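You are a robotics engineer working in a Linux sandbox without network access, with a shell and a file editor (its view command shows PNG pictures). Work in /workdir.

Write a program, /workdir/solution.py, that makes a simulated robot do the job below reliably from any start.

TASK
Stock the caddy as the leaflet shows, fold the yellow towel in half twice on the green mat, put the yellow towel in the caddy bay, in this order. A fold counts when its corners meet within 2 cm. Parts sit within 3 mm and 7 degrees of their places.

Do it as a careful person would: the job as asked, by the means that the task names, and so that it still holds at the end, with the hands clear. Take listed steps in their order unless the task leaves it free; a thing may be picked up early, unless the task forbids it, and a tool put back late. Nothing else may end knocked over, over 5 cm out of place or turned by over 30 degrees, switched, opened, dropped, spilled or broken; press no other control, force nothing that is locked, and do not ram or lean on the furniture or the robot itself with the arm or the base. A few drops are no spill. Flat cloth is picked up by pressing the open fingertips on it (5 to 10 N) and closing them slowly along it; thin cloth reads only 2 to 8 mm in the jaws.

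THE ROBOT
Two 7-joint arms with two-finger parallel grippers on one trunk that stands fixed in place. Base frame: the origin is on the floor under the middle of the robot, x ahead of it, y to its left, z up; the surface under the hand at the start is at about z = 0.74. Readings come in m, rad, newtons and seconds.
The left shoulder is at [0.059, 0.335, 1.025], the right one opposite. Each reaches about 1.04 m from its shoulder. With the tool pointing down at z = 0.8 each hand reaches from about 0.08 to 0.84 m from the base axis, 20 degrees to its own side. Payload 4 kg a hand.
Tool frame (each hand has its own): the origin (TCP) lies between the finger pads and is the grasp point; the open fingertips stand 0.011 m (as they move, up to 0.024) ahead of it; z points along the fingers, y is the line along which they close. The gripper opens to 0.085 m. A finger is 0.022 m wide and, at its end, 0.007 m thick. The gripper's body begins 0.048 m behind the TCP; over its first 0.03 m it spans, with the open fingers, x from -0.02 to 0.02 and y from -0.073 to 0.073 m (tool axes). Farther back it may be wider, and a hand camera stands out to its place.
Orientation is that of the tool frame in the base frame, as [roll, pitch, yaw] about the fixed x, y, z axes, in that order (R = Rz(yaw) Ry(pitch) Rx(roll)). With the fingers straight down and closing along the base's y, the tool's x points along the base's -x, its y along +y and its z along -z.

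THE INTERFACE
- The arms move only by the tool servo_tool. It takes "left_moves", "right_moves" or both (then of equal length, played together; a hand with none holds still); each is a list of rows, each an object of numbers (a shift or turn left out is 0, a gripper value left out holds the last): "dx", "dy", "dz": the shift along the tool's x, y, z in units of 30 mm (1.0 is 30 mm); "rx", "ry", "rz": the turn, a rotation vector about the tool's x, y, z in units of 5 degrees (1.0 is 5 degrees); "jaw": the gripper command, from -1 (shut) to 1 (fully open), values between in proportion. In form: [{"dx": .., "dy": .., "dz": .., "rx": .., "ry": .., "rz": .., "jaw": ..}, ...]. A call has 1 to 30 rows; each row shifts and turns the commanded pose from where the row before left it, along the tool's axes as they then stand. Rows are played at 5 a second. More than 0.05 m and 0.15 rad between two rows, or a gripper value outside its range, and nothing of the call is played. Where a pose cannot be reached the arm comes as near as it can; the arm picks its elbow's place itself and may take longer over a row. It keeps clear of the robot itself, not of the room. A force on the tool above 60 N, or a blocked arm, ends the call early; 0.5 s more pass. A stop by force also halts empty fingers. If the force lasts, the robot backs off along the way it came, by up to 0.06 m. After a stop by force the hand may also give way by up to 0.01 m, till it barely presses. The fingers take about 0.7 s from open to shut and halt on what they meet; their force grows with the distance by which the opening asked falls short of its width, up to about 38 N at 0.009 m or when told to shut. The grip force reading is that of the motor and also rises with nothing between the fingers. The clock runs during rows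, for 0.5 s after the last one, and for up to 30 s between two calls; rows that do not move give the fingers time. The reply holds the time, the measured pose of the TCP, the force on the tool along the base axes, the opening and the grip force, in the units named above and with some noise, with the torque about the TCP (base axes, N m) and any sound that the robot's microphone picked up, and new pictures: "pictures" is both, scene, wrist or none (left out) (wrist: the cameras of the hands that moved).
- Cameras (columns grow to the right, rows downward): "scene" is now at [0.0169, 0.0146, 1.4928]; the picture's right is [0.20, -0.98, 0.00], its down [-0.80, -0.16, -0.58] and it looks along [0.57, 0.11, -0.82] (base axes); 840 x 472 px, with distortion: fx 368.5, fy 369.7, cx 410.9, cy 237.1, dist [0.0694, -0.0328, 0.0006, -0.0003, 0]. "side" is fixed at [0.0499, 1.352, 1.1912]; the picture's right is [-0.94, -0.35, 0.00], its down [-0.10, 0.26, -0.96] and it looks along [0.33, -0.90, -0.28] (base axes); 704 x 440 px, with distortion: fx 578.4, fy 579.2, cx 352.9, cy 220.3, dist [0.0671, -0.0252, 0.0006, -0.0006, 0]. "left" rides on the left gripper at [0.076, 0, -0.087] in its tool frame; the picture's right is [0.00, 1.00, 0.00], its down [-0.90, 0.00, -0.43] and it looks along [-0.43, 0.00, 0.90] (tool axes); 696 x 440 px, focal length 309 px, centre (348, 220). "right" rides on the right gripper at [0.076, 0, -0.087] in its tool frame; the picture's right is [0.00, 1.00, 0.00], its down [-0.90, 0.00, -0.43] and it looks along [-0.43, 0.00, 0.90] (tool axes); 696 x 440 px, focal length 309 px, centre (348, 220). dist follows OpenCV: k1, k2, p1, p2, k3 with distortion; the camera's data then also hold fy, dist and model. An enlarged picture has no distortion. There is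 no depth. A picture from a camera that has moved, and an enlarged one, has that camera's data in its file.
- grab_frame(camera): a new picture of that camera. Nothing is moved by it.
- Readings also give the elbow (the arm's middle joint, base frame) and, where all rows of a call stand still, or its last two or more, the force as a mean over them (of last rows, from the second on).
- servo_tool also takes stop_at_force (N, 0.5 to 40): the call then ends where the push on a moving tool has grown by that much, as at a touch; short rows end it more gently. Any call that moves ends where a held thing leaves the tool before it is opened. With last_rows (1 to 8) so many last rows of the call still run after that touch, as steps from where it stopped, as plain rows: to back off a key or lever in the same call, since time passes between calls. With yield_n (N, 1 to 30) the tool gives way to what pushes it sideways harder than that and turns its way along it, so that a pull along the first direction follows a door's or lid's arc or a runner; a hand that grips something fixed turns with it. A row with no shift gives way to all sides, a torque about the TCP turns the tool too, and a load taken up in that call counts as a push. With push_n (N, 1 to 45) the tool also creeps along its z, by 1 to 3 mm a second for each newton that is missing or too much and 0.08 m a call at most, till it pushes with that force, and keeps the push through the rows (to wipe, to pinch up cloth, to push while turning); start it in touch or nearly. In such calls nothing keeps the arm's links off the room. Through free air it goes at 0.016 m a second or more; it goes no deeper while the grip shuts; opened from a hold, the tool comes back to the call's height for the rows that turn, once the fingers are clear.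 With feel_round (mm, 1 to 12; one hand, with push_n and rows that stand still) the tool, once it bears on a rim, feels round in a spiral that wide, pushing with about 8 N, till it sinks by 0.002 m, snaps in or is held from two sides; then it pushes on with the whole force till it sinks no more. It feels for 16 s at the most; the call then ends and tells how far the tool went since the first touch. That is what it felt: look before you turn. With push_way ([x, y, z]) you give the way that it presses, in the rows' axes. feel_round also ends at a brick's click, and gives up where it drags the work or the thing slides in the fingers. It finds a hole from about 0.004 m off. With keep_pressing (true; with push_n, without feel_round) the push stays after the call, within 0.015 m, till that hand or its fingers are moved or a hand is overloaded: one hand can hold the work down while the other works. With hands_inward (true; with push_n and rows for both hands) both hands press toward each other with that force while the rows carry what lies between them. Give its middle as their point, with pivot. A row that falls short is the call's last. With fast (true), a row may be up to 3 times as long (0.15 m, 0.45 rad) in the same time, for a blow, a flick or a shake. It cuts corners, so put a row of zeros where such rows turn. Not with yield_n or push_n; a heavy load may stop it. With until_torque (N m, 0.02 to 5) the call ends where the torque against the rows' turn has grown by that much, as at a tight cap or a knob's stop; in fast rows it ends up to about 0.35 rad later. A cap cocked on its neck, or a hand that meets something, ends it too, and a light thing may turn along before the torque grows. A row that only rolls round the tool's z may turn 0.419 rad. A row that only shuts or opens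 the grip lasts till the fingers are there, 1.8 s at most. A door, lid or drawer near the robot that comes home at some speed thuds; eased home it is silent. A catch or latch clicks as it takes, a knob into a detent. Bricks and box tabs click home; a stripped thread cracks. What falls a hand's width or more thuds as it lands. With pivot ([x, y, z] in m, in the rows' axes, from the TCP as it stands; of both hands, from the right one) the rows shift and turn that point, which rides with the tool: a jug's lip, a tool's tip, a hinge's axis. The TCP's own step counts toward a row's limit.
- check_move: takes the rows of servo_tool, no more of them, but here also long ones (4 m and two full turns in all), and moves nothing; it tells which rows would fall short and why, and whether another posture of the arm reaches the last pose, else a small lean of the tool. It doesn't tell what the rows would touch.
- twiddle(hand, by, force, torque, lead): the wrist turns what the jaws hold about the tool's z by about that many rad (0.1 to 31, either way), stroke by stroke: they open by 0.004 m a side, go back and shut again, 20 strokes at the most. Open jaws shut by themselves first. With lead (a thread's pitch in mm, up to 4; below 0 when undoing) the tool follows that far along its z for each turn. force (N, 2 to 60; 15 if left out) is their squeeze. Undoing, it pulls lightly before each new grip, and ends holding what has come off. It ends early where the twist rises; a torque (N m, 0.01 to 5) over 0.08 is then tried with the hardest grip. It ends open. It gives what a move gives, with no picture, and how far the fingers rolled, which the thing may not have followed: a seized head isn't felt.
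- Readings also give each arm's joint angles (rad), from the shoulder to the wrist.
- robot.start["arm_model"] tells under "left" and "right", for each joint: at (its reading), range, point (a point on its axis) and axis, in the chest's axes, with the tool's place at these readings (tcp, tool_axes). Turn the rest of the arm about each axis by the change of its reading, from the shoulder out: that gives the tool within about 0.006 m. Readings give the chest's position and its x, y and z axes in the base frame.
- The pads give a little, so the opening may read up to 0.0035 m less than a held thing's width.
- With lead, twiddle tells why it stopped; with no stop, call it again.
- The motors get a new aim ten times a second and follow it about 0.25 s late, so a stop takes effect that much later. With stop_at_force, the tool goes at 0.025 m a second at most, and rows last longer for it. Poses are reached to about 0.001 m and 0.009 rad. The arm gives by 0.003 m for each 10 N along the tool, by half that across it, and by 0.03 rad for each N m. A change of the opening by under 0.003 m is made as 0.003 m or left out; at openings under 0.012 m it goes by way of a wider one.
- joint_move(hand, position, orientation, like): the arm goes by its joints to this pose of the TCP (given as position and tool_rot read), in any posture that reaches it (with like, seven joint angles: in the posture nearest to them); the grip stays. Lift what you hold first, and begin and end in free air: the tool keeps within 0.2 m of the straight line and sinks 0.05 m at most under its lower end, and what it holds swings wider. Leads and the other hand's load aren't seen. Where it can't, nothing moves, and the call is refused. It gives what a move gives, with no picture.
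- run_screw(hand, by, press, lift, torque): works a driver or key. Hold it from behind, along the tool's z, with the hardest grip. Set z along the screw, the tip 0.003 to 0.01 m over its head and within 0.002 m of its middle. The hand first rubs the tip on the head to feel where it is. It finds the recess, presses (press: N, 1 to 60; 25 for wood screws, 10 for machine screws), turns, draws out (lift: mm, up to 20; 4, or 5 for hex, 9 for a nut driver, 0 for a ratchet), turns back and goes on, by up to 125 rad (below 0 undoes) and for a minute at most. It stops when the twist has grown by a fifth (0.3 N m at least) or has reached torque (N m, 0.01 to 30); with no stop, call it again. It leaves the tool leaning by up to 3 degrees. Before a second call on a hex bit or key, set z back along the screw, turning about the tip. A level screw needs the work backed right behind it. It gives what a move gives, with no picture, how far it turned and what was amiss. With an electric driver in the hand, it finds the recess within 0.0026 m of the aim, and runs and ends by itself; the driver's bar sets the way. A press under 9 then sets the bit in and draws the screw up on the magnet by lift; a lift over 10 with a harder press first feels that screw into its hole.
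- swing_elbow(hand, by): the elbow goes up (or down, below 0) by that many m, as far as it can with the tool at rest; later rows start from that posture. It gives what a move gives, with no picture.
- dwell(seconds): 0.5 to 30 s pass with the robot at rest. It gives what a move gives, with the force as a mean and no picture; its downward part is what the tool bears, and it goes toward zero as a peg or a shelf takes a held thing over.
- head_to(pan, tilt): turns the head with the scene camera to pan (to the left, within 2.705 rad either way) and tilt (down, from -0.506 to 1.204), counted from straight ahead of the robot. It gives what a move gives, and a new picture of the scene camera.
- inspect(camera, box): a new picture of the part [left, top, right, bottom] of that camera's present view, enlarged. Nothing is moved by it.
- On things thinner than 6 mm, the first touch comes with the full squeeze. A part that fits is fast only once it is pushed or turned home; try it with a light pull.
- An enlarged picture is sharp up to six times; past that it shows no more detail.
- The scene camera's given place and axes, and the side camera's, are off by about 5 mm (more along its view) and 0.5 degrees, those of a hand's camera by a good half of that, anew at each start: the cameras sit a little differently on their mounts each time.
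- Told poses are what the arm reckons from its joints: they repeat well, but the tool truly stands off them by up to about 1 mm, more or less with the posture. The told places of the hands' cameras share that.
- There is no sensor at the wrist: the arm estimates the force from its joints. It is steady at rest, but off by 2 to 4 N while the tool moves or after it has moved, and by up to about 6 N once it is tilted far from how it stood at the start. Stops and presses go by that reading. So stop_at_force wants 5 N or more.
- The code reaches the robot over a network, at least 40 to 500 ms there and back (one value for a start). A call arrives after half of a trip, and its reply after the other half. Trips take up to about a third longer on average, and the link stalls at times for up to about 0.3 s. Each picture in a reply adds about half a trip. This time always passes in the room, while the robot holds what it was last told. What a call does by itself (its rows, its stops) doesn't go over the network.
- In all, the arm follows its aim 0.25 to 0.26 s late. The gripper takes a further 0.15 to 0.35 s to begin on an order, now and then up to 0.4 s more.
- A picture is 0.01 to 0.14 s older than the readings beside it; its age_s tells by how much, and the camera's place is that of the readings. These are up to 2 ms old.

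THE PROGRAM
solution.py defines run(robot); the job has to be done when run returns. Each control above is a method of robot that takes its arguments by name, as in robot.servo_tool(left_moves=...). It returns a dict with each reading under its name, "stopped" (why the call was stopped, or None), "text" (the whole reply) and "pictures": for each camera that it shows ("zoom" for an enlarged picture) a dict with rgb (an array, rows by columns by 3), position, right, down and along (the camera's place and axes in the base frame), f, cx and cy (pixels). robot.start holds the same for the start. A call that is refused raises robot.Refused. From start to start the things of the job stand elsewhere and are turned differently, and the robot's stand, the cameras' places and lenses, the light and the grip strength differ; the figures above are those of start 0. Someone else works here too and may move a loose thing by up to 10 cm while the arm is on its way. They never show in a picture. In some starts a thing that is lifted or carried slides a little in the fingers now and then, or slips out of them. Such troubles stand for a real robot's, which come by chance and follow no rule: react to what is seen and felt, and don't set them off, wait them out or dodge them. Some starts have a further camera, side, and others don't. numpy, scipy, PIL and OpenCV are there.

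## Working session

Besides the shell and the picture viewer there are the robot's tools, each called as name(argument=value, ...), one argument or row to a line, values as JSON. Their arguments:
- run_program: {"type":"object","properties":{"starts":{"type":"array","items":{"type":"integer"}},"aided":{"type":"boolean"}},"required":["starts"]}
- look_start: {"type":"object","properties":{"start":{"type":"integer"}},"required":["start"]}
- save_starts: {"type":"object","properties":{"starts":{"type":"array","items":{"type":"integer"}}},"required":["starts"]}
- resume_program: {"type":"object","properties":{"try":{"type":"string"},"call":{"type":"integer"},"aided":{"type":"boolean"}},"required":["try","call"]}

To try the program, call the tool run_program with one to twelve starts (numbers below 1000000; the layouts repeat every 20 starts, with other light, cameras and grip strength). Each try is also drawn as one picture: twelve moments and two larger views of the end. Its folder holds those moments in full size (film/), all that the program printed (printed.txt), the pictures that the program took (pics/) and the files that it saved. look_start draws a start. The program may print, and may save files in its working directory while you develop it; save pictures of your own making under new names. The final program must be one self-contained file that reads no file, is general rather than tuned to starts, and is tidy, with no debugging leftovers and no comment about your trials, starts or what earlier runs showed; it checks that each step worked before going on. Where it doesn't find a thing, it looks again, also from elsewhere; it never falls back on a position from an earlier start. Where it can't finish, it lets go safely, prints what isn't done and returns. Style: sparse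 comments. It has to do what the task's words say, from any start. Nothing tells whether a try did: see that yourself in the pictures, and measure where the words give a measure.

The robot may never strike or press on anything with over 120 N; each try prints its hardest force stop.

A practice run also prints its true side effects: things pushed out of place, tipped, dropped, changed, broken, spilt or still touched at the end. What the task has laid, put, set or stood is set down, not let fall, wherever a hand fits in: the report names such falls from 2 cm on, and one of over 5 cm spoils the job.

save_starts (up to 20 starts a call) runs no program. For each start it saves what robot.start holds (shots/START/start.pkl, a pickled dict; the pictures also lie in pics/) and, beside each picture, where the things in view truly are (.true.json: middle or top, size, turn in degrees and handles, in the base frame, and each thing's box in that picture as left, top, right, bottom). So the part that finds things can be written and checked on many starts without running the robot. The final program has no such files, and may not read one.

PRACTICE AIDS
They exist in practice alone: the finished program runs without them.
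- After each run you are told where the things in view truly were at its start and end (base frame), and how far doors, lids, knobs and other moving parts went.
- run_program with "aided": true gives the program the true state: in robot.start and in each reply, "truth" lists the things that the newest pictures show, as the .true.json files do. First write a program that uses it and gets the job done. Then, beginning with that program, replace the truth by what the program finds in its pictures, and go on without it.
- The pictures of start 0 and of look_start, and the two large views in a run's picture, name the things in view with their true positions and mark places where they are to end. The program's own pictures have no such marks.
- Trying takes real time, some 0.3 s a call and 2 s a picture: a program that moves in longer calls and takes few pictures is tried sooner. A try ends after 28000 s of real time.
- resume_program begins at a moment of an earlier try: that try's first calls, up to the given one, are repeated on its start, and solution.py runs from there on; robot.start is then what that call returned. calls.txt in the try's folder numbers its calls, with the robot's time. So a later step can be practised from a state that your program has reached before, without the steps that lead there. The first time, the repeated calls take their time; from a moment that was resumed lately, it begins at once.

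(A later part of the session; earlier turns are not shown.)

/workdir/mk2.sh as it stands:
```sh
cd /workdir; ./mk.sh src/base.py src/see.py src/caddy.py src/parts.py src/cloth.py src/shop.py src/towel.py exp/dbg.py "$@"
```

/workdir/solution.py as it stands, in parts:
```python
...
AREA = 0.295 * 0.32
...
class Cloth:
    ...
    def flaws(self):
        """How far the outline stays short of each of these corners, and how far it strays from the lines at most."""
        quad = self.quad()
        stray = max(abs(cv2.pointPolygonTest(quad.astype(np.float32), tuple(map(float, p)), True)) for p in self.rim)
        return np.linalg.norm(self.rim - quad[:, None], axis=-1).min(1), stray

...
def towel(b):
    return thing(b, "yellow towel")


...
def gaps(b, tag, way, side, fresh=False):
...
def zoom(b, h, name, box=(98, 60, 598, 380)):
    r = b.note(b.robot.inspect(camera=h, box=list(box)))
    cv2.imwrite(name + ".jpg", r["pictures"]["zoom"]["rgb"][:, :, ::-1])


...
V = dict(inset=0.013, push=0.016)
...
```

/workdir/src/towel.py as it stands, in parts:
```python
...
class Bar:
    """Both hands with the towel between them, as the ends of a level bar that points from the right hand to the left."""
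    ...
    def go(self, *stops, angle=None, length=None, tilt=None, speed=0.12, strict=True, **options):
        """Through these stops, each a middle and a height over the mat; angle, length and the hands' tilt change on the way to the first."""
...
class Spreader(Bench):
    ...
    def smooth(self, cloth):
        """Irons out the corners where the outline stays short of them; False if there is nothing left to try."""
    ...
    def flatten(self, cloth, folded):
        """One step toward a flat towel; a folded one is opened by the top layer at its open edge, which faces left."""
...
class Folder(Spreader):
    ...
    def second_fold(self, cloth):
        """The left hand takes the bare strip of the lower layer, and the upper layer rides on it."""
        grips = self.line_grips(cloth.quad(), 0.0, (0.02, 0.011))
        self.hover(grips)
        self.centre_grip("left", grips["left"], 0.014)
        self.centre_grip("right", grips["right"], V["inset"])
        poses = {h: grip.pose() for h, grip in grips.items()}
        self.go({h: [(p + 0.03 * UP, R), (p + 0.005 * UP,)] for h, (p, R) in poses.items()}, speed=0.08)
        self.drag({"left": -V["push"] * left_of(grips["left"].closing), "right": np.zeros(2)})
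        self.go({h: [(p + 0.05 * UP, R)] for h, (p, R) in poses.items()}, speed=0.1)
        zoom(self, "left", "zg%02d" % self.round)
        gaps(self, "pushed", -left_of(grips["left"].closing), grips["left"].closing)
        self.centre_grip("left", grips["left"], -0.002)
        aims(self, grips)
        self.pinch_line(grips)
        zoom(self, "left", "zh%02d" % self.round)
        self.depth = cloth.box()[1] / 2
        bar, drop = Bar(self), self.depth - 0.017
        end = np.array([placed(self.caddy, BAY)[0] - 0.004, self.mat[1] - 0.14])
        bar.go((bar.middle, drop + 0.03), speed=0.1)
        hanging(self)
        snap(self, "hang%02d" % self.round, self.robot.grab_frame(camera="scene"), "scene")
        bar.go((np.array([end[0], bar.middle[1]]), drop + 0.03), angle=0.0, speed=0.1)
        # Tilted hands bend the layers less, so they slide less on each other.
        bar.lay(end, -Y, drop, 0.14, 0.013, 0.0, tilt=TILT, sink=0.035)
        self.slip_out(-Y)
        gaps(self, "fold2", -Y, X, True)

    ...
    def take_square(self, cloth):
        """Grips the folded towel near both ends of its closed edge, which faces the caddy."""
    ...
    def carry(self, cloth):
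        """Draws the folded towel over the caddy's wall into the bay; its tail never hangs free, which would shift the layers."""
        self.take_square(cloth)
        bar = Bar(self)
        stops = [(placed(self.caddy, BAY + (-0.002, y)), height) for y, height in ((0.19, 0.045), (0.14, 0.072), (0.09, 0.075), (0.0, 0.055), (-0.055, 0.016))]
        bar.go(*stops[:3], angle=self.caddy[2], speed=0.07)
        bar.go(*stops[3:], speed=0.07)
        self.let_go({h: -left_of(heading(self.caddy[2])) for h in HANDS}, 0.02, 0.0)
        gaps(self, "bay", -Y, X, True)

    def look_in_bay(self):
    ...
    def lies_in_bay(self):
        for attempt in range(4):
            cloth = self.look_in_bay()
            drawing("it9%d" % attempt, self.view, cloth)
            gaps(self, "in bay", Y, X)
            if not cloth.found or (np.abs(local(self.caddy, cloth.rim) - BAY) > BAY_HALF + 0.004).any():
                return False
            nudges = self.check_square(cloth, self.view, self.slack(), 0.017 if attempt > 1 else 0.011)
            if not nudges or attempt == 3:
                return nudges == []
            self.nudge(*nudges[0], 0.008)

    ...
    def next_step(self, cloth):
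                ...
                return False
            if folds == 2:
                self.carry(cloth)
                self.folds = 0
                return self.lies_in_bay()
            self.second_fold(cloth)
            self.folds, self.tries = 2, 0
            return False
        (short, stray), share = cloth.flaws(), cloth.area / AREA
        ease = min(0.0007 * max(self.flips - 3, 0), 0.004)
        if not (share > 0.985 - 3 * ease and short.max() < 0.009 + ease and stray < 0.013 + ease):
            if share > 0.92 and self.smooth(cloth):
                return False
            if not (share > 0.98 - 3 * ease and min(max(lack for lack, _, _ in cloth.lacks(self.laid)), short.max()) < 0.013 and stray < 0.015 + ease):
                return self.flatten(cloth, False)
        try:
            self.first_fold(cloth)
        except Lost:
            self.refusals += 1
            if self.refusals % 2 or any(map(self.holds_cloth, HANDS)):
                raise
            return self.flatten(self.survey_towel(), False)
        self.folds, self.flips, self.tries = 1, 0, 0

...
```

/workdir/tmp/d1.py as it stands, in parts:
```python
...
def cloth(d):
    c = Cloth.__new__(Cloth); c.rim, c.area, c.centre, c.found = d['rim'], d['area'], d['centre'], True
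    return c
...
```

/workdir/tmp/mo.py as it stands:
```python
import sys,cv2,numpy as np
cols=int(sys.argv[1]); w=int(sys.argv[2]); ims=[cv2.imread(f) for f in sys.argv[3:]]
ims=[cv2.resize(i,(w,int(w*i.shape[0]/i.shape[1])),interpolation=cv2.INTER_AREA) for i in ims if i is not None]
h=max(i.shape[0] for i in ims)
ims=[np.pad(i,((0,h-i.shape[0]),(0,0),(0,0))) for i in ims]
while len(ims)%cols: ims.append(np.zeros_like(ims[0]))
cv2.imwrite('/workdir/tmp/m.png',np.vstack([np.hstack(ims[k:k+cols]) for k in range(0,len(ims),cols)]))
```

```bash
cd /workdir; cat exp/dbg.py exp/r1.py exp/r2.py exp/r3.py exp/s4.py exp/res2.py; cat mk.sh lg.sh sm.sh; tail -30 runs/077_start7/log.txt | cut -c1-220; ls runs/077_start7 runs/077_start7/* | head -80
```

```text
def log(*a):
    import re
    with open("log.txt", "a") as f:
        print(re.sub(r"np.float64\(([^)]*)\)", r"\1", " ".join(map(str, a))).split("; the commanded")[0], file=f)


def thing(b, name):
    for t in b.state.get("truth", []):
        if t["name"] == name:
            return t


def towel(b):
    return thing(b, "yellow towel")


def mm(v):
    return np.round(np.asarray(v, float) * 1000).astype(int).tolist()


def show(b, tag="", hands=HANDS):
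    s = b.state
    log(tag, "t", s["clock"], (s.get("stopped") or "")[:70])
    for h in hands:
        y, l = yaw_lean(b.rot(h))
        log("   ", h, mm(s[h + "_position"]), "yaw %.0f lean %.0f" % (np.degrees(y), np.degrees(norm(l))), "F", s[h + "_force"], "w", s[h + "_gripper_width"], "g", s[h + "_grasp_force"])
    t = towel(b)
    if t:
        log("    towel", mm(t["own_corners"]), t["lies_open"], t["top_z"])


def snap(b, name, reply, cam):
    cv2.imwrite(name + ".jpg", reply["pictures"][cam]["rgb"][:, :, ::-1])


STARTS = {0: [0.508, 0.193, 1.005], 1: [0.45, 0.095, 1.029], 2: [0.453, 0.084, 1.061], 3: [0.452, 0.084, 1.046], 4: [0.527, 0.132, 0.983], 5: [0.376, 0.025, 1.019], 6: [0.446, 0.108, 1.071], 7: [0.416, 0.197, 1.076], 8: [0.447, 0.108, 1.051], 9: [0.376, 0.011, 0.992], 10: [0.437, 0.143, 1.067], 11: [0.449, 0.097, 1.047], 12: [0.454, 0.074, 1.091], 13: [0.52, 0.159, 1.017], 14: [0.455, 0.068, 1.055], 15: [0.451, 0.093, 1.083], 16: [0.514, 0.176, 1.03], 17: [0.505, 0.2, 1.036], 18: [0.375, 0.033, 1.035], 19: [0.449, 0.097, 1.035]}


def which(robot):
    return min(STARTS, key=lambda k: norm(np.subtract(STARTS[k], robot.start["left_position"])))


def drawing(name, v, c, marks=()):
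    im = v.sample(c.plan.points)[:, :, ::-1].copy()
    for p in marks:
        cv2.circle(im, tuple(map(int, c.plan.cell(p))), 5, (255, 0, 0), 2)
    im = im[::-1, ::-1].copy()
    n = c.plan.n - 1
    for i, q in c.tips():
        p = (n - c.plan.cell(c.rim[i])).astype(int)
        cv2.circle(im, tuple(map(int, p)), 3, (0, 0, 255), 1)
        cv2.putText(im, '%d' % (q * 100), (int(p[0]) + 4, int(p[1])), 0, 0.45, (255, 255, 255), 1)
    im = im[50:-50, 50:-50].copy()
    cv2.putText(im, '%.2f' % (c.area / .09), (320, 16), 0, 0.6, (255, 255, 255), 2)
    cv2.imwrite(name + ".jpg", im)


_note = Body.note


def note(self, reply):
    for line in reply.get("text", "").split("\n"):
        if not line.startswith(("clock", "left_", "right_", "chest", "head", "left joints", "right joints", "taken")) and "times; it has" not in line and "stops so far" not in line and line:
            log("      >", reply.get("clock"), line[:260])
    return _note(self, reply)


Body.note = note


def report(b):
    ts = b.state.get("truth", [])
    c = thing(b, "tractor caddy")
    if c:
        pose = np.r_[c["centre"][:2], np.radians(c["yaw"] + 90)]
        for t in ts:
            if "foot_top_z" in t and t is not c:
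                d = local(pose, np.array(t["centre"][:2])) - HOLES[:, :2]
                i = np.argmin(np.linalg.norm(d, axis=1))
                log("TRUE", t["name"][:12], i, mm(d[i]), t["foot_top_z"][0], t["tilt"], t["yaw"] if "spark" in t["name"] else "")


ROUNDS = 40


def nearest_corner(b, p):
    t = towel(b)
    if not t:
        return None
    d = np.array(t["own_corners"])[:, :len(p)] - p
    i = int(np.argmin(np.linalg.norm(d, axis=1)))
    return i, mm(d[i])


def hanging(b):
    b.note(b.robot.grab_frame(camera="scene"))
    t = towel(b)
    if t:
        log("   hanging", mm(np.array(t["own_corners"]) - [0, 0, MAT]))


def aims(b, grips):
    t = towel(b)
    if t:
        c = np.array(t["own_corners"])[:, :2]
        log("   aims", {h: [(mm((p - g.xy - g.w / 2 * g.closing) @ g.closing), mm((p - g.xy) @ left_of(g.closing))) for p in c] for h, g in grips.items()}, [(round(g.yaw, 2), g.side) for g in grips.values()])


def gaps(b, tag, way, side, fresh=False):
    if fresh:
        b.note(b.robot.grab_frame(camera="scene"))
    t = towel(b)
    if not t:
        return log("   gaps", tag, "no truth")
    c = np.array(t["own_corners"])
    d = np.linalg.norm(c[:, None] - c, axis=-1)
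    q = np.c_[c[:, :2] @ way, c[:, :2] @ side, c[:, 2] - MAT]
    if d.max() < 0.1:
        o = np.argsort(q[:, 2])
        log("   gaps", tag, "max", mm(d.max()), [(int(i), mm(q[i] - q[o[0]] * [1, 1, 0])) for i in o])
    else:
        pairs = min((((0, 1), (2, 3)), ((0, 3), (1, 2))), key=lambda p: d[p[0]] + d[p[1]])
        pairs = [sorted(p, key=lambda i: q[i, 2]) for p in sorted(pairs, key=lambda p: -q[p[0], 1])]
        log("   gaps", tag, [((int(i), int(j)), mm(q[j] - q[i])) for i, j in pairs])


def zoom(b, h, name, box=(98, 60, 598, 380)):
    r = b.note(b.robot.inspect(camera=h, box=list(box)))
    cv2.imwrite(name + ".jpg", r["pictures"]["zoom"]["rgb"][:, :, ::-1])


def corner_zoom(b, cloth, name=None, way=(1, 1)):
    import pickle
    px = b.view.project(at(cloth.farthest(unit(way)) - 0.025 * np.array(way), MAT + 0.005))
    x, y = int(np.clip(px[0], 60, 630)), int(np.clip(px[1], 40, 400))
    r = b.note(b.robot.inspect(camera="left", box=[x - 58, y - 37, x + 58, y + 37]))
    v = View(r["pictures"]["zoom"]).corrected(b.mount["left"])
    name = name or "cz%02d" % b.round
    pickle.dump((r["pictures"]["zoom"], b.mount["left"], towel(b) and towel(b)["own_corners"]), open(name + ".pkl", "wb"))
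    cv2.imwrite(name + ".jpg", v.rgb[:, :, ::-1])


def true_gap(b, folds):
    c = np.array(towel(b)["own_corners"])[:, :2]
    d = np.linalg.norm(c[:, None] - c, axis=-1)
    return d.max() if folds == 2 else min(max(d[0, 1], d[2, 3]), max(d[0, 3], d[1, 2]))


def state(b, tag, cloth=None):
    """Per true corner: where it is, how far it is drawn in from the outline's ideal corner, and its height."""
    cloth = cloth or b.survey_towel()
    t = towel(b)
    quad, (short, stray) = cloth.quad(), cloth.flaws()
    out = []
    for k in np.argsort([wrap(bearing(q - cloth.centre)) for q in quad]):
        q = quad[k]
        name = "nf"[int(q[0] > cloth.centre[0])] + "rl"[int(q[1] > cloth.centre[1])]
        if t:
            c = np.array(t["own_corners"])
            i = np.argmin(np.linalg.norm(c[:, :2] - q, axis=1))
            out.append("%s%d r%d z%d s%d" % (name, i, mm(norm(c[i, :2] - q)), mm(c[i, 2] - MAT), mm(min(short[k], 1))))
    log("  *", tag, "%.2f" % (cloth.area / AREA), mm(cloth.box()), "stray", mm(stray), " | ".join(out))
    return cloth


def corner_pics(b, tag, cloth):
    ims = []
    for q in sorted(cloth.quad(), key=lambda q: wrap(bearing(q - cloth.centre))):
        px = b.view.project(at(q + 0.02 * unit(cloth.centre - q), MAT))
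        x, y = int(np.clip(px[0], 60, 630)), int(np.clip(px[1], 40, 400))
        ims.append(cv2.resize(b.robot.inspect(camera="left", box=[x - 58, y - 37, x + 58, y + 37])["pictures"]["zoom"]["rgb"][:, :, ::-1], (420, 268), interpolation=cv2.INTER_AREA))
    cv2.imwrite(tag + ".jpg", np.hstack(ims))


LIMIT = 520


def progress(b, cloth):
    short, stray = cloth.flaws()
    t = towel(b) or {"lies_open": None, "own_corners": [0]}
    log("===", b.round, b.state["clock"], "folds", b.folds, "area %.2f" % (cloth.area / AREA), "box", mm(cloth.box()), "short", mm(np.minimum(short, 1)), "stray", mm(stray), t["lies_open"], mm(t["own_corners"]))
    drawing("it%02d" % b.round, b.view, cloth)
    if cloth.area > 0.9 * AREA:
        state(b, "", cloth)
    if b.folds:
        gaps(b, "now", Y, X)
    return b.round and b.state["clock"] > LIMIT + 80 * b.folds


def layer_picture(b, view, whole, top):
    a = view.sample(whole.plan.points)[:, :, ::-1].copy()
    for c, colour in ((whole, (0, 0, 255)), (top, (255, 0, 0))):
        if c and c.found:
            for p in c.rim:
                cv2.circle(a, tuple(map(int, whole.plan.cell(p))), 1, colour, -1)
    b.shots = getattr(b, "shots", 0) + 1
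    cv2.imwrite("ly%02d_%02d.jpg" % (b.round, b.shots), a[::-1, ::-1])


def run(robot):
    b = Stocker(robot)
    b.find_caddy()
    for h in HANDS:
        b.calibrate(h)
        log("cal", h, mm(b.caddy), (1000 * b.mount[h]).round(1))
    b.stock()
    b.park("right")
    b.note(robot.grab_frame(camera="scene"))
    report(b)


def run(robot):
    b = Folder(robot)
    view = View(robot.start["pictures"]["scene"])
    b.find_caddy()
    guess = b.caddy
    for h in HANDS:
        b.calibrate(h)
    b.mat = find_mat(view)[0] + (b.caddy - guess)[:2]
    log("cal", [b.mount[h].round(5).tolist() for h in HANDS], b.caddy.round(4).tolist(), b.mat.round(4).tolist())
    b.stocked = list(range(8))
    try:
        b.fold()
    except Unfinished as e:
        log("UNFINISHED", e)
    gaps(b, "end", X, Y, True)


class Job(Stocker, Folder):
    pass


def run(robot):
    b = Job(robot)
    view = View(robot.start["pictures"]["scene"])
    b.find_caddy()
    guess = b.caddy
    for h in HANDS:
        b.calibrate(h)
    b.mat = find_mat(view)[0] + (b.caddy - guess)[:2]
    log("cal", [b.mount[h].round(5).tolist() for h in HANDS], b.caddy.round(4).tolist(), b.mat.round(4).tolist())
    try:
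        b.stock()
        b.park("right")
        b.note(robot.grab_frame(camera="scene"))
        report(b)
        b.fold()
    except Unfinished as e:
        log("UNFINISHED", e)
    bay = at(placed(b.caddy, BAY), FLOOR)
    b.park("right")
    b.fly("left", *eye_pose("left", bay, outward("left", bay) + np.pi, 0.2, 0.0), MAX_OPEN)
    cv2.imwrite("it99.jpg", b.look("left").sample(Plan(bay, 0.19, 0.001, 0.75).points)[::-1, ::-1, ::-1])
    gaps(b, "end", X, Y)


def run(robot):
    b = resumed(robot)
    global LIMIT
    LIMIT = robot.start["clock"] + 10
    b.fold()


def resumed(robot):
    b = Folder(robot)
    key = min(POINTS, key=lambda k: abs(POINTS[k][0] - robot.start["clock"]))
    m, c, mat = POINTS[key][1]
    b.key = key
    b.mount, b.caddy, b.mat = {h: np.array(x) for h, x in zip(HANDS, m)}, np.array(c), np.array(mat)
    log("cal", m, c, mat)
    log("from", key)
    b.stocked = list(range(8))
    b.dice, b.let_go_at, b.round, b.laid, b.ironed, b.flips = np.random.default_rng(0), [], 0, X, [], 0
    for h in HANDS:
        if b.width(h) < 0.012:
            b.jaw[h] = -1.0
    return b


def status(b, folds):
    cloth = b.survey_towel()
    short, stray = cloth.flaws()
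    t = towel(b)
    log("===", b.round, b.state["clock"], "folds", folds, "area %.2f" % (cloth.area / AREA), "box", mm(cloth.box()), "short", mm(np.minimum(short, 1)), "stray", mm(stray), t["lies_open"], mm(t["own_corners"]))
    drawing("it%02d" % b.round, b.view, cloth)
    b.round += 1
    return cloth


def bay_picture(b):
    bay = at(placed(b.caddy, BAY), FLOOR)
    b.park("right")
    b.fly("left", *eye_pose("left", bay, outward("left", bay) + np.pi, 0.2, 0.0), MAX_OPEN)
    cv2.imwrite("it99.jpg", b.look("left").sample(Plan(bay, 0.19, 0.001, 0.75).points)[::-1, ::-1, ::-1])
    gaps(b, "end", X, Y)
#!/bin/bash
cat "$@" > /workdir/solution.py
python3 -m py_compile /workdir/solution.py
#!/bin/sh
grep -v "aims\|  down\|dragged\|^cal\|toe moved\|clamp\|^from" "$1" | sed 's/ \[\[[0-9].*\]\]$//' | cut -c1-${2:-170}
#!/bin/bash
# sm.sh RUN : one line per round
for d in $(ls -d runs/$1_start* | sort -t t -k3 -n); do echo "## ${d##*start}"; grep -E "^===|pinched|LOST|UNFIN|NO TIP|NOT|gaps (fold|bay|end|now)|   best|ironed|half|strip|square|nudge" $d/log.txt | sed -e 's/^=== \([0-9]*\) [0-9.]* folds \([0-9]\) area/@\1 f\2/; s/ [0-9.]* \[\[.*//; s/ *pinched / /; s/0\.00\([0-9]\)/\1./g; s/, /,/g; s/   gaps /\n     /; s/box //; s/short //; s/stray //; s/ *ironed \(.\).*/I\1/; s/ *best [0-9.]* (array(\[\(.\).*\]),\(.\).*/ w\1\2/; s/ *best 0.090.*/S/; s/  */ /g' | tr '\n' ' ' | sed 's/@/\n/g; s/  */ /g' | sed -e '/^ *$/d' | cut -c1-${2:-400}; done
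   dragged [(0.7, 6.1), (2.2, 6.1)]
   gaps pushed [((0, 3), [-1, -4, 3]), ((1, 2), [-2, 6, 5])]
   centre left moved [-1, -16] edge 296
   aims {'left': [(147, -12), (-150, -8), (-144, -6), (143, -10)], 'right': [(148, 140), (-149, 143), (-143, 146), (144, 141)]} [(-1.28, 0.0), (-1.28, -0.3)]
   down [2.1, 4.4] [8.4, 7.3] [0.0, -0.3]
   pinched line [0.0021, 0.0021]
   hanging [[519, 353, 31], [496, 353, 34], [474, 338, 45], [549, 362, 50]]
   gaps fold2 max 14 [(3, [0, 0, 4]), (0, [-7, -1, 6]), (1, [-3, 0, 11]), (2, [-4, -1, 17])]
=== 2 249.2 folds 2 area 0.27 box [160, 169] short [5, 5, 5, 7] stray 5 0.25 [[481, 336, 748], [482, 332, 753], [481, 333, 759], [482, 329, 746]]
   gaps now max 14 [(3, [0, 0, 4]), (0, [7, -1, 6]), (1, [3, 0, 11]), (2, [4, -1, 17])]
   square [160, 169] depth 1
   square top [-3, -3] tips 4 all 5 tip [-3, -5]
   clamp [(3.12, 0.05), (3.12, -0.2)]
   toe moved [4, -4]
   toe moved [8, -3]
   pinched [0.0099, 0.0053]
   gaps bay max 20 [(3, [0, 0, 7]), (0, [-4, 2, 9]), (1, [-2, 1, 14]), (2, [11, 2, 22])]
   gaps in bay max 20 [(3, [0, 0, 7]), (0, [4, 2, 9]), (1, [2, 1, 14]), (2, [-11, 2, 22])]
   square [154, 166] depth -3
   square top [-11, -5] tips 2 all 12 tip [1, -3]
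   nudge [3, 9]
   dragged [(7.3, 6.6)]
   gaps in bay max 20 [(3, [0, 0, 6]), (0, [4, 1, 8]), (1, [3, 0, 13]), (2, [-10, 1, 22])]
   square [154, 167] depth -3
   square top [-11, -4] tips 2 all 12 tip [1, -4]
   nudge [2, 9]
   dragged [(7.1, 6.6)]
   gaps in bay max 20 [(3, [0, 0, 6]), (0, [4, 0, 8]), (1, [3, 0, 13]), (2, [-10, 1, 22])]
   square [155, 166] depth -2
   square top [-1, -15] tips 2 all 15 tip [0, -3]
runs/077_start7/calls.txt
runs/077_start7/film.png
runs/077_start7/hang01.jpg
runs/077_start7/it00.jpg
runs/077_start7/it01.jpg
runs/077_start7/it02.jpg
runs/077_start7/it90.jpg
runs/077_start7/it91.jpg
runs/077_start7/it92.jpg
runs/077_start7/log.txt
runs/077_start7/ly01_01.jpg
runs/077_start7/ly01_02.jpg
runs/077_start7/ly02_03.jpg
runs/077_start7/ly02_04.jpg
runs/077_start7/ly02_05.jpg
runs/077_start7/ly02_06.jpg
runs/077_start7/printed.txt
runs/077_start7/solution.py
runs/077_start7/zg01.jpg
runs/077_start7/zh01.jpg

runs/077_start7:
calls.txt
film
film.png
hang01.jpg
it00.jpg
it01.jpg
it02.jpg
it90.jpg
it91.jpg
it92.jpg
log.txt
ly01_01.jpg
ly01_02.jpg
ly02_03.jpg
ly02_04.jpg
ly02_05.jpg
ly02_06.jpg
pics
printed.txt
solution.py
zg01.jpg
zh01.jpg

runs/077_start7/film:
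00_157s.png
01_166s.png
02_188s.png
03_198s.png
04_200s.png
05_225s.png
06_228s.png
07_241s.png
08_246s.png
09_266s.png
10_296s.png
11_308s.png

runs/077_start7/pics:
099_left.json
099_left.png
102_left.json
102_left.png
103_right.json
103_right.png
116_scene.json
116_scene.png
118_left.json
118_left.png
119_zoom.json
119_zoom.png
120_zoom.json
120_zoom.png
122_left.json
122_left.png
123_right.json
123_right.png
129_zoom.json
129_zoom.png
```

```bash
cd /workdir; R=runs/077_start7; python3 tmp/mo.py 4 380 $R/it02.jpg $R/it90.jpg $R/it92.jpg $R/ly02_03.jpg $R/ly02_04.jpg $R/ly02_05.jpg $R/ly02_06.jpg $R/zh01.jpg; ls $R/pics | tail -30; cat $R/calls.txt | tail -50 | cut -c1-150
```

```text
135_zoom.json
135_zoom.png
137_scene.json
137_scene.png
138_scene.json
138_scene.png
145_scene.json
145_scene.png
147_left.json
147_left.png
148_zoom.json
148_zoom.png
150_left.json
150_left.png
151_right.json
151_right.png
161_scene.json
161_scene.png
164_left.json
164_left.png
165_zoom.json
165_zoom.png
173_left.json
173_left.png
174_zoom.json
174_zoom.png
181_left.json
181_left.png
182_zoom.json
182_zoom.png
101 217.3 s inspect
102 217.5 s grab_frame
103 219.3 s servo_tool
104 222.9 s servo_tool
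105 225.2 s servo_tool
106 225.3 s inspect
107 228.2 s servo_tool
108 228.4 s grab_frame
109 228.6 s grab_frame
110 233.8 s servo_tool
111 236.4 s servo_tool
112 241.4 s servo_tool
113 244.0 s servo_tool
114 245.8 s servo_tool
115 246.0 s grab_frame
116 249.2 s servo_tool
117 249.3 s grab_frame
118 249.6 s inspect
119 253.4 s servo_tool
120 253.6 s grab_frame
121 253.8 s grab_frame
122 255.5 s servo_tool
123 258.6 s servo_tool
124 265.6 s servo_tool
125 269.6 s servo_tool
126 273.4 s servo_tool
127 275.6 s servo_tool
128 277.5 s servo_tool
129 279.3 s servo_tool
130 279.5 s grab_frame
131 281.4 s servo_tool
132 284.1 s servo_tool
133 284.2 s grab_frame
134 284.5 s inspect
135 287.3 s servo_tool
136 288.8 s servo_tool
137 291.2 s servo_tool
138 292.3 s servo_tool
139 293.5 s servo_tool
140 295.6 s servo_tool
141 295.7 s grab_frame
142 296.0 s inspect
143 298.6 s servo_tool
144 300.1 s servo_tool
145 302.6 s servo_tool
146 303.6 s servo_tool
147 305.1 s servo_tool
148 307.4 s servo_tool
149 307.5 s grab_frame
150 307.8 s inspect
```

View /workdir/tmp/m.png

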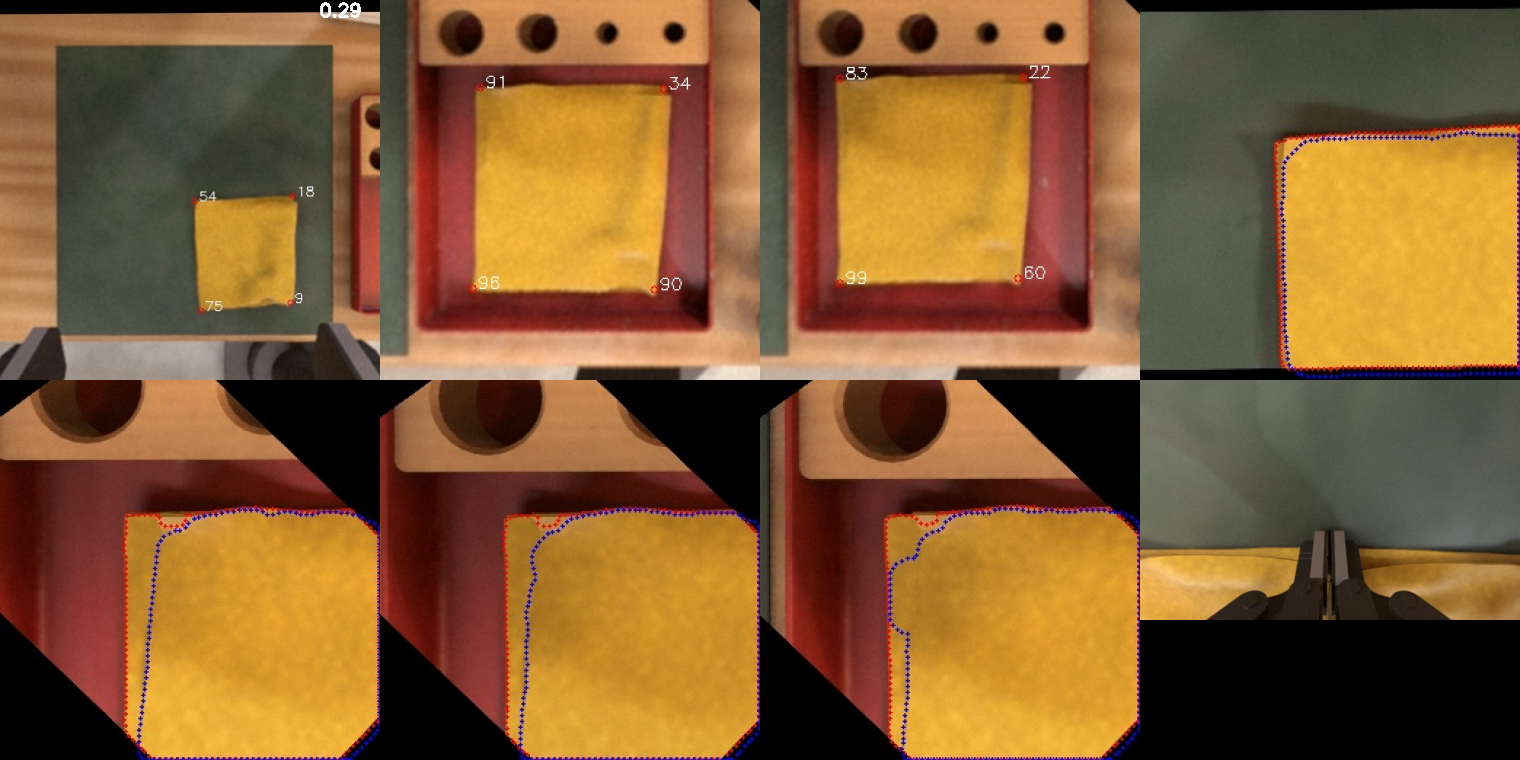

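```bash
cd /workdir; for f in $(grep -l "gaps bay" runs/0[5-7]*/log.txt); do echo "# $f"; grep -B9 "gaps bay" $f | grep -E "gaps now|gaps fold2|pinched|gaps bay" | cut -c1-130; done | tail -120
```

```text
# runs/055_start1/log.txt
   pinched [0.004, 0.0024]
   gaps fold2 max 14 [(3, [0, 0, 1]), (2, [-6, 4, 3]), (1, [-4, -9, 4]), (0, [-3, -2, 15])]
   pinched [0.0104, 0.0028]
   gaps bay [((0, 3), [22, 0, 0]), ((2, 1), [-18, -5, 17])]
# runs/055_start10/log.txt
   pinched [0.004, 0.0029]
   gaps fold2 max 16 [(1, [0, 0, 1]), (3, [-15, 5, 2]), (2, [-8, 6, 3]), (0, [-13, 2, 5])]
   pinched [0.0049, 0.0043]
   gaps bay max 17 [(1, [0, 0, 3]), (2, [-11, 6, 6]), (3, [-16, 3, 6]), (0, [-10, 8, 8])]
# runs/055_start2/log.txt
   pinched [0.0035, 0.0024]
   gaps fold2 max 34 [(0, [0, 0, 1]), (1, [6, 1, 2]), (3, [30, -16, 3]), (2, [9, -3, 21])]
   pinched [0.0035, 0.0029]
   gaps bay max 34 [(0, [0, 0, 3]), (1, [3, -10, 6]), (3, [32, -11, 6]), (2, [13, -4, 24])]
# runs/055_start3/log.txt
   pinched [0.0032, 0.0019]
   gaps fold2 max 31 [(0, [0, 0, 1]), (3, [18, 5, 1]), (1, [25, 19, 3]), (2, [11, 10, 11])]
   pinched [0.004, 0.0029]
   gaps bay max 51 [(1, [0, 0, 3]), (3, [33, -22, 3]), (0, [-18, -26, 4]), (2, [-3, 1, 10])]
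# runs/055_start5/log.txt
   pinched [0.0035, 0.002]
   gaps fold2 max 33 [(2, [0, 0, 1]), (1, [11, -13, 3]), (0, [-7, 7, 5]), (3, [8, -7, 31])]
   pinched [0.0035, 0.0023]
   gaps bay max 41 [(1, [0, 0, 5]), (2, [-4, 17, 5]), (0, [3, 11, 12]), (3, [17, 1, 37])]
# runs/055_start6/log.txt
   pinched [0.0044, 0.0024]
   gaps fold2 max 13 [(3, [0, 0, 1]), (0, [-7, 4, 4]), (1, [-11, 4, 6]), (2, [-9, 6, 9])]
   pinched [0.0044, 0.0036]
   gaps bay max 49 [(3, [0, 0, 3]), (0, [-41, 13, 8]), (1, [-48, 8, 10]), (2, [-33, 17, 11])]
# runs/055_start7/log.txt
   pinched [0.0044, 0.0023]
   gaps fold2 max 18 [(1, [0, 0, 1]), (2, [7, 1, 1]), (0, [-7, 3, 5]), (3, [3, -10, 13])]
   pinched [0.0087, 0.0032]
   gaps bay max 29 [(1, [0, 0, 3]), (2, [14, 2, 3]), (0, [-4, 3, 10]), (3, [23, -4, 17])]
# runs/055_start9/log.txt
   pinched [0.0036, 0.0039]
   gaps fold2 max 46 [(0, [0, 0, 4]), (2, [27, -24, 7]), (1, [40, 20, 10]), (3, [2, 15, 10])]
   pinched [0.0088, 0.0021]
   gaps bay [((1, 2), [-46, -37, 10]), ((3, 0), [-58, -55, 11])]
# runs/065_start10/log.txt
   pinched [0.0032, 0.0023]
   gaps fold2 [((3, 2), [-8, 18, 4]), ((1, 0), [52, -97, 1])]
   pinched [0.002, 0.0023]
   gaps bay [((3, 2), [68, 101, 2]), ((1, 0), [-2, -43, 4])]
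# runs/065_start11/log.txt
   pinched [0.0035, 0.0093]
   gaps fold2 [((0, 3), [39, -16, 0]), ((1, 2), [36, 23, 20])]
   pinched [0.0029, 0.0023]
   gaps bay [((3, 0), [174, -106, 8]), ((1, 2), [11, 58, 2])]
# runs/065_start2/log.txt
   pinched [0.0032, 0.0029]
   gaps fold2 max 88 [(0, [0, 0, 1]), (1, [13, -16, 1]), (2, [8, 72, 1]), (3, [28, 42, 18])]
   pinched [0.0024, 0.0035]
   gaps bay [((2, 3), [-19, -17, 11]), ((1, 0), [-57, 98, 7])]
# runs/065_start5/log.txt
   pinched [0.0029, 0.0035]
   gaps fold2 [((1, 0), [-10, 4, 2]), ((2, 3), [-16, 22, 0])]
   pinched [0.0032, 0.0017]
   gaps bay [((0, 1), [-15, 0, 3]), ((3, 2), [-52, 80, 6])]
# runs/065_start7/log.txt
   pinched [0.0037, 0.0037]
   gaps fold2 [((3, 2), [-41, -18, 3]), ((0, 1), [-12, -9, 0])]
   pinched [0.0028, 0.0032]
   gaps bay [((2, 3), [-15, -60, 4]), ((0, 1), [11, 58, 3])]
# runs/065_start9/log.txt
   pinched [0.0044, 0.0029]
   gaps fold2 max 62 [(0, [0, 0, 1]), (1, [-42, -45, 9]), (2, [-60, -3, 11]), (3, [-30, 11, 12])]
   pinched [0.0021, 0.0023]
   gaps bay [((1, 0), [-61, 41, 4]), ((2, 3), [-97, -102, 11])]
# runs/066_start5/log.txt
   pinched [0.0029, 0.002]
   gaps fold2 max 53 [(3, [0, 0, 1]), (2, [7, 7, 1]), (1, [34, 6, 4]), (0, [-9, -25, 5])]
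   pinched [0.0023, 0.0029]
   gaps bay [((0, 3), [-12, 31, 0]), ((1, 2), [0, -31, 0])]
# runs/067_start7/log.txt
   pinched [0.0053, 0.0021]
   gaps fold2 max 17 [(3, [0, 0, 1]), (0, [-3, 0, 3]), (1, [-6, 10, 8]), (2, [-5, 8, 15])]
   pinched [0.0097, 0.0028]
   gaps bay [((0, 3), [-2, 4, 17]), ((2, 1), [-128, -162, 5])]
# runs/068_start7/log.txt
   pinched [0.0064, 0.0044]
   gaps fold2 max 17 [(0, [0, 0, 4]), (3, [11, 1, 4]), (1, [-1, 1, 11]), (2, [0, -2, 17])]
   pinched [0.0044, 0.0032]
   gaps bay max 17 [(3, [0, 0, 7]), (0, [-9, -1, 8]), (1, [-9, -3, 15]), (2, [2, -1, 21])]
# runs/069_start11/log.txt
   pinched [0.0052, 0.0023]
   gaps fold2 max 20 [(2, [0, 0, 3]), (3, [-6, -1, 4]), (1, [12, -7, 11]), (0, [-2, -1, 13])]
   pinched [0.0041, 0.0081]
   gaps bay max 11 [(1, [0, 0, 3]), (2, [-7, 1, 3]), (3, [-8, -4, 5]), (0, [1, -3, 10])]
# runs/069_start2/log.txt
   pinched [0.0035, 0.0016]
   gaps fold2 max 18 [(2, [0, 0, 1]), (3, [15, 4, 2]), (1, [-1, 1, 3]), (0, [1, 0, 13])]
   pinched [0.0045, 0.0032]
   gaps bay max 16 [(3, [0, 0, 4]), (2, [-10, -3, 4]), (1, [-11, -6, 7]), (0, [1, -3, 16])]
# runs/069_start4/log.txt
   pinched [0.0041, 0.0027]
   gaps fold2 max 17 [(3, [0, 0, 1]), (0, [-10, -1, 4]), (1, [-11, 2, 12]), (2, [-10, 3, 14])]
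   pinched [0.0044, 0.0037]
   gaps bay max 17 [(3, [0, 0, 3]), (0, [-12, -2, 5]), (1, [-7, 0, 17]), (2, [-8, -1, 18])]
# runs/076_start12/log.txt
   gaps fold2 max 19 [(1, [0, 0, 9]), (3, [-3, 15, 20]), (2, [0, 1, 24]), (0, [2, 3, 27])]
   gaps now max 19 [(1, [0, 0, 9]), (3, [3, 15, 20]), (2, [0, 1, 24]), (0, [-2, 3, 27])]
   pinched [0.0104, 0.0014]
   gaps bay max 19 [(1, [0, 0, 4]), (3, [-5, -5, 6]), (2, [-3, 4, 7]), (0, [12, -6, 12])]
# runs/076_start16/log.txt
   gaps fold2 max 29 [(1, [0, 0, 4]), (3, [1, 7, 19]), (0, [4, -5, 21]), (2, [8, 2, 32])]
   gaps now max 29 [(1, [0, 0, 4]), (3, [-1, 7, 19]), (0, [-4, -5, 21]), (2, [-8, 2, 32])]
   pinched [0.0039, 0.0027]
   gaps bay max 29 [(1, [0, 0, 6]), (3, [-1, 12, 12]), (0, [-1, 18, 13]), (2, [16, 19, 21])]
# runs/077_start7/log.txt
   gaps fold2 max 14 [(3, [0, 0, 4]), (0, [-7, -1, 6]), (1, [-3, 0, 11]), (2, [-4, -1, 17])]
   gaps now max 14 [(3, [0, 0, 4]), (0, [7, -1, 6]), (1, [3, 0, 11]), (2, [4, -1, 17])]
   pinched [0.0099, 0.0053]
   gaps bay max 20 [(3, [0, 0, 7]), (0, [-4, 2, 9]), (1, [-2, 1, 14]), (2, [11, 2, 22])]
```

```bash
cd /workdir; for d in $(ls -d runs/076_start* | sort -t t -k3 -n); do echo "## ${d##*start}: $(grep -E '^===' $d/log.txt | sed -E 's/^=== [0-9]+ ([0-9]+)\.[0-9]* folds ([0-9]) area ([0-9.]+) box .* short \[([0-9, ]+)\] stray ([0-9]+).*/\1:f\2:\3:s\5/' | tr '\n' ' ')"; done; grep -h -B3 "centre left" runs/076_start*/log.txt | grep -E "^===.*folds 0|  \*" | sed 's/ \[\[.*//' | cut -c1-150
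```

```text
## 8: 34:f0:0.26:s25 64:f0:0.33:s22 104:f0:0.82:s20 127:f0:0.82:s17 152:f0:0.88:s16 192:f0:1.01:s6 235:f1:0.54:s4 249:f1:0.54:s5 263:f1:0.54:s5 278:f1:0.54:s5 293:f1:0.54:s5 306:f1:0.54:s4 352:f0:0.93:s11 379:f0:0.94:s11 396:f0:0.99:s14 434:f0:1.05:s4 477:f1:0.55:s3 492:f1:0.55:s3 507:f1:0.56:s4 522:f1:0.56:s4 563:f2:0.29:s4 607:f0:0.58:s31 
## 9: 33:f0:0.28:s29 61:f0:0.36:s21 102:f0:0.32:s66 142:f0:0.90:s24 179:f0:1.01:s23 201:f0:0.99:s20 217:f0:0.99:s21 254:f0:0.72:s42 284:f0:0.42:s46 327:f0:0.71:s29 350:f0:0.73:s29 384:f0:1.00:s10 409:f0:1.00:s11 441:f0:1.01:s7 484:f1:0.53:s7 529:f2:0.27:s5 568:f0:0.39:s29 
## 10: 33:f0:0.22:s23 61:f0:0.45:s26 101:f0:0.52:s21 140:f0:0.81:s39 171:f0:0.42:s55 214:f0:0.42:s35 242:f0:0.31:s15 281:f0:0.89:s41 322:f0:1.01:s10 359:f0:0.50:s14 395:f0:0.67:s30 436:f0:0.98:s12 450:f0:0.98:s8 489:f0:0.53:s15 525:f0:0.41:s27 
## 11: 32:f0:0.27:s24 59:f0:0.36:s50 100:f0:0.77:s36 140:f0:1.00:s10 164:f0:1.01:s13 205:f1:0.55:s7 246:f2:0.28:s7 284:f0:0.51:s22 322:f0:0.97:s11 354:f0:0.98:s7 395:f1:0.53:s9 432:f2:0.30:s26 470:f0:0.47:s18 507:f0:0.57:s38 546:f0:0.77:s23 
## 12: 34:f0:0.32:s26 61:f0:0.39:s28 100:f0:0.69:s12 136:f0:1.02:s11 177:f1:0.54:s5 213:f2:0.27:s5 
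## 13: 41:f0:0.23:s21 74:f0:0.58:s46 120:f0:0.94:s17 162:f0:1.02:s14 179:f0:1.03:s6 230:f1:0.54:s9 280:f2:0.30:s16 328:f0:0.54:s21 357:f0:0.53:s23 406:f0:0.55:s24 435:f0:0.52:s22 480:f0:0.52:s15 525:f0:0.79:s17 
## 14: 31:f0:0.31:s29 60:f0:0.48:s58 101:f0:1.00:s22 114:f0:1.04:s5 152:f1:0.55:s8 166:f1:0.56:s8 180:f1:0.56:s7 192:f1:0.58:s7 212:f1:0.55:s8 226:f1:0.57:s8 269:f0:0.94:s9 300:f0:1.02:s12 339:f1:0.55:s6 351:f1:0.56:s5 364:f1:0.56:s5 377:f1:0.57:s5 395:f1:0.56:s6 433:f2:0.30:s5 471:f0:0.44:s30 510:f0:0.53:s20 549:f0:0.93:s18 
## 15: 34:f0:0.27:s29 64:f0:0.34:s22 105:f0:0.35:s19 142:f0:0.98:s22 165:f0:1.00:s13 180:f0:1.01:s18 217:f0:1.01:s15 231:f0:1.03:s8 273:f1:0.53:s8 287:f1:0.53:s8 300:f1:0.53:s8 314:f1:0.53:s8 327:f1:0.53:s8 341:f1:0.53:s8 385:f0:0.94:s4 411:f0:1.04:s5 453:f1:0.56:s13 468:f1:0.56:s12 484:f1:0.56:s12 501:f1:0.55:s13 514:f1:0.55:s13 529:f1:0.56:s10 571:f0:0.90:s20 
## 16: 31:f0:0.26:s34 60:f0:0.50:s44 101:f0:0.89:s30 144:f0:1.00:s17 159:f0:1.01:s18 195:f0:1.04:s6 234:f1:0.55:s7 248:f1:0.55:s6 293:f2:0.28:s8 
## 17: 34:f0:0.26:s24 63:f0:0.50:s40 103:f0:0.80:s18 141:f0:0.37:s21 163:f0:0.37:s16 207:f0:0.55:s36 246:f0:1.01:s7 290:f1:0.53:s10 310:f1:0.53:s9 324:f1:0.53:s8 338:f1:0.53:s8 351:f1:0.53:s8 365:f1:0.53:s8 409:f0:0.95:s8 425:f0:0.95:s7 462:f0:1.04:s11 503:f1:0.53:s12 524:f1:0.53:s12 545:f1:0.53:s12 558:f1:0.53:s11 571:f1:0.53:s12 592:f1:0.53:s12 635:f0:0.95:s10 
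## 18: 33:f0:0.21:s24 62:f0:0.22:s22 102:f0:0.32:s24 141:f0:0.65:s28 178:f0:0.88:s29 216:f0:1.02:s8 259:f1:0.55:s6 299:f2:0.29:s21 337:f0:0.47:s20 378:f0:0.53:s18 415:f0:0.98:s22 440:f0:1.01:s7 460:f0:0.63:s13 483:f0:0.62:s12 525:f0:1.02:s9 
## 19: 35:f0:0.27:s26 67:f0:0.46:s42 108:f0:1.01:s9 148:f1:0.55:s10 164:f1:0.53:s14 177:f1:0.54:s9 191:f1:0.53:s9 205:f1:0.54:s8 219:f1:0.54:s9 265:f0:0.94:s4 290:f0:1.03:s4 334:f1:0.54:s7 374:f2:0.29:s13 420:f0:0.55:s19 462:f0:0.40:s26 503:f0:0.51:s30 543:f0:0.73:s17 
=== 8 322.0 folds 0 area 1.01 box [301, 331] short [4, 4, 0, 10] stray 10 0.97
  *  1.01 [301, 331] stray 10 nr0 r5 z1 s0 | fr1 r12 z1 s10 | fl2 r4 z1 s4 | nl3 r13 z13 s4
=== 12 450.4 folds 0 area 0.98 box [289, 330] short [4, 10, 3, 10] stray 8 0.93
  *  0.98 [289, 330] stray 8 nr0 r2 z1 s3 | fr1 r11 z1 s10 | fl2 r6 z1 s4 | nl3 r16 z14 s10
=== 4 164.5 folds 0 area 1.01 box [298, 333] short [14, 4, 0, 9] stray 13 0.97
  *  1.01 [298, 333] stray 13 nr2 r11 z6 s0 | fr3 r9 z6 s9 | fl0 r22 z1 s14 | nl1 r6 z13 s4
=== 9 354.2 folds 0 area 0.98 box [298, 329] short [10, 7, 1, 3] stray 7 0.94
  *  0.98 [298, 329] stray 7 nr0 r10 z1 s7 | fr1 r5 z13 s1 | fl2 r16 z1 s3 | nl3 r14 z1 s10
=== 3 136.6 folds 0 area 1.02 box [300, 328] short [3, 4, 8, 3] stray 11 0.98
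  *  1.02 [300, 328] stray 11 nr0 r6 z1 s8 | fr3 r8 z19 s3 | fl2 r9 z13 s3 | nl1 r6 z6 s4
=== 4 179.8 folds 0 area 1.03 box [303, 330] short [6, 8, 3, 1] stray 6 0.99
  *  1.03 [303, 330] stray 6 nr3 r6 z1 s8 | fr2 r3 z13 s3 | fl1 r4 z9 s1 | nl0 r3 z1 s6
=== 3 114.1 folds 0 area 1.04 box [302, 333] short [2, 1, 8, 2] stray 5 1.0
  *  1.04 [302, 333] stray 5 nr2 r3 z9 s1 | fr1 r7 z1 s8 | fl0 r3 z1 s2 | nl3 r5 z17 s2
=== 11 300.0 folds 0 area 1.02 box [301, 330] short [7, 4, 10, 4] stray 12 0.97
  *  1.02 [301, 330] stray 12 nr1 r14 z11 s10 | fr2 r7 z1 s4 | fl3 r7 z1 s7 | nl0 r4 z7 s4
=== 7 231.7 folds 0 area 1.03 box [299, 331] short [3, 11, 3, 3] stray 8 0.99
  *  1.03 [299, 331] stray 8 nr2 r1 z1 s3 | fr3 r9 z14 s3 | fl0 r11 z15 s3 | nl1 r15 z25 s11
=== 15 411.5 folds 0 area 1.04 box [299, 331] short [4, 7, 1, 6] stray 5 1.0
  *  1.04 [299, 331] stray 5 nr3 r5 z1 s7 | fr2 r1 z4 s1 | fl1 r8 z1 s6 | nl0 r3 z1 s4
=== 5 195.2 folds 0 area 1.04 box [303, 331] short [4, 5, 3, 4] stray 6 0.98
  *  1.04 [303, 331] stray 6 nr2 r5 z4 s3 | fr3 r14 z16 s4 | fl0 r17 z15 s4 | nl1 r6 z9 s5
=== 6 246.2 folds 0 area 1.01 box [302, 328] short [5, 9, 7, 4] stray 7 0.96
  *  1.01 [302, 328] stray 7 nr2 r4 z1 s7 | fr1 r19 z24 s4 | fl0 r6 z9 s5 | nl3 r8 z1 s9
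=== 15 462.2 folds 0 area 1.04 box [302, 332] short [1, 4, 3, 15] stray 11 0.99
  *  1.04 [302, 332] stray 11 nr2 r3 z1 s3 | fr1 r29 z15 s15 | fl0 r3 z9 s1 | nl3 r1 z1 s4
=== 5 216.3 folds 0 area 1.02 box [300, 335] short [1, 8, 2, 0] stray 8 0.97
  *  1.02 [300, 335] stray 8 nr3 r3 z1 s2 | fr2 r4 z14 s0 | fl1 r5 z2 s1 | nl0 r5 z1 s8
=== 2 108.3 folds 0 area 1.01 box [299, 331] short [5, 3, 5, 7] stray 9 0.97
  *  1.01 [299, 331] stray 9 nr0 r13 z13 s5 | fr1 r2 z1 s7 | fl2 r5 z1 s5 | nl3 r4 z1 s3
=== 10 290.0 folds 0 area 1.03 box [299, 329] short [5, 5, 4, 5] stray 4 0.99
  *  1.03 [299, 329] stray 4 nr1 r5 z1 s5 | fr0 r1 z1 s4 | fl3 r10 z1 s5 | nl2 r5 z7 s5
=== 5 192.2 folds 0 area 1.01 box [300, 327] short [3, 8, 4, 8] stray 6 0.96
  *  1.01 [300, 327] stray 6 nr0 r3 z1 s4 | fr3 r16 z15 s8 | fl2 r2 z12 s3 | nl1 r11 z19 s8
=== 15 434.7 folds 0 area 1.05 box [303, 331] short [1, 6, 2, 0] stray 4 0.99
  *  1.05 [303, 331] stray 4 nr0 r0 z2 s2 | fr3 r8 z14 s0 | fl2 r7 z13 s1 | nl1 r7 z11 s6
=== 13 441.9 folds 0 area 1.01 box [302, 329] short [2, 6, 4, 5] stray 7 0.97
  *  1.01 [302, 329] stray 7 nr1 r12 z4 s6 | fr2 r3 z1 s4 | fl3 r2 z1 s5 | nl0 r7 z1 s2
```

```bash
cd /workdir; python3 - <<'E'
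import re
s=open('src/towel.py').read()
s=s.replace('V["inset"]','0.013').replace('-V["push"] *','-0.016 *')
s=s.replace('''        self.take_square(cloth)
        bar = Bar(self)
''','''        self.take_square(cloth)
        gaps(self, "clamped", Y, X, True)
        zoom(self, "left", "zc%02d" % self.round)
        bar = Bar(self)
''')
s=s.replace('''        bar.go(*stops[3:], speed=0.07)
''','''        gaps(self, "over", Y, X, True)
        bar.go(*stops[3:], speed=0.07)
        gaps(self, "down", Y, X, True)
''')
s=s.replace('''        gaps(self, "bay", -Y, X, True)
''','')
s=s.replace('''            if not nudges or attempt == 3:
                return nudges == []
''','''            if not nudges or attempt == 1:
                return True
''')
old=s[s.index("        (short, stray), share = cloth.flaws()"):s.index("        try:\n            self.first_fold")]
new='''        (short, stray), share = cloth.flaws(), cloth.area / AREA
        ease = min(0.0005 * max(self.flips - 4, 0), 0.003)
        if not (share > 0.985 - 3 * ease and short.max() < 0.0095 + ease and stray < 0.013 + ease):
            return False if share > 0.92 and self.smooth(cloth) else self.flatten(cloth, False)
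'''
s=s.replace(old,new)
open('src/towel.py','w').write(s)
E
./mk2.sh exp/r2.py; grep -n 'V\[' solution.py; timeout 500 python3 tmp/fake4.py 7 2>&1 | tail -5
```

```text
7 [0.5   0.335]
  done 11 9s
```

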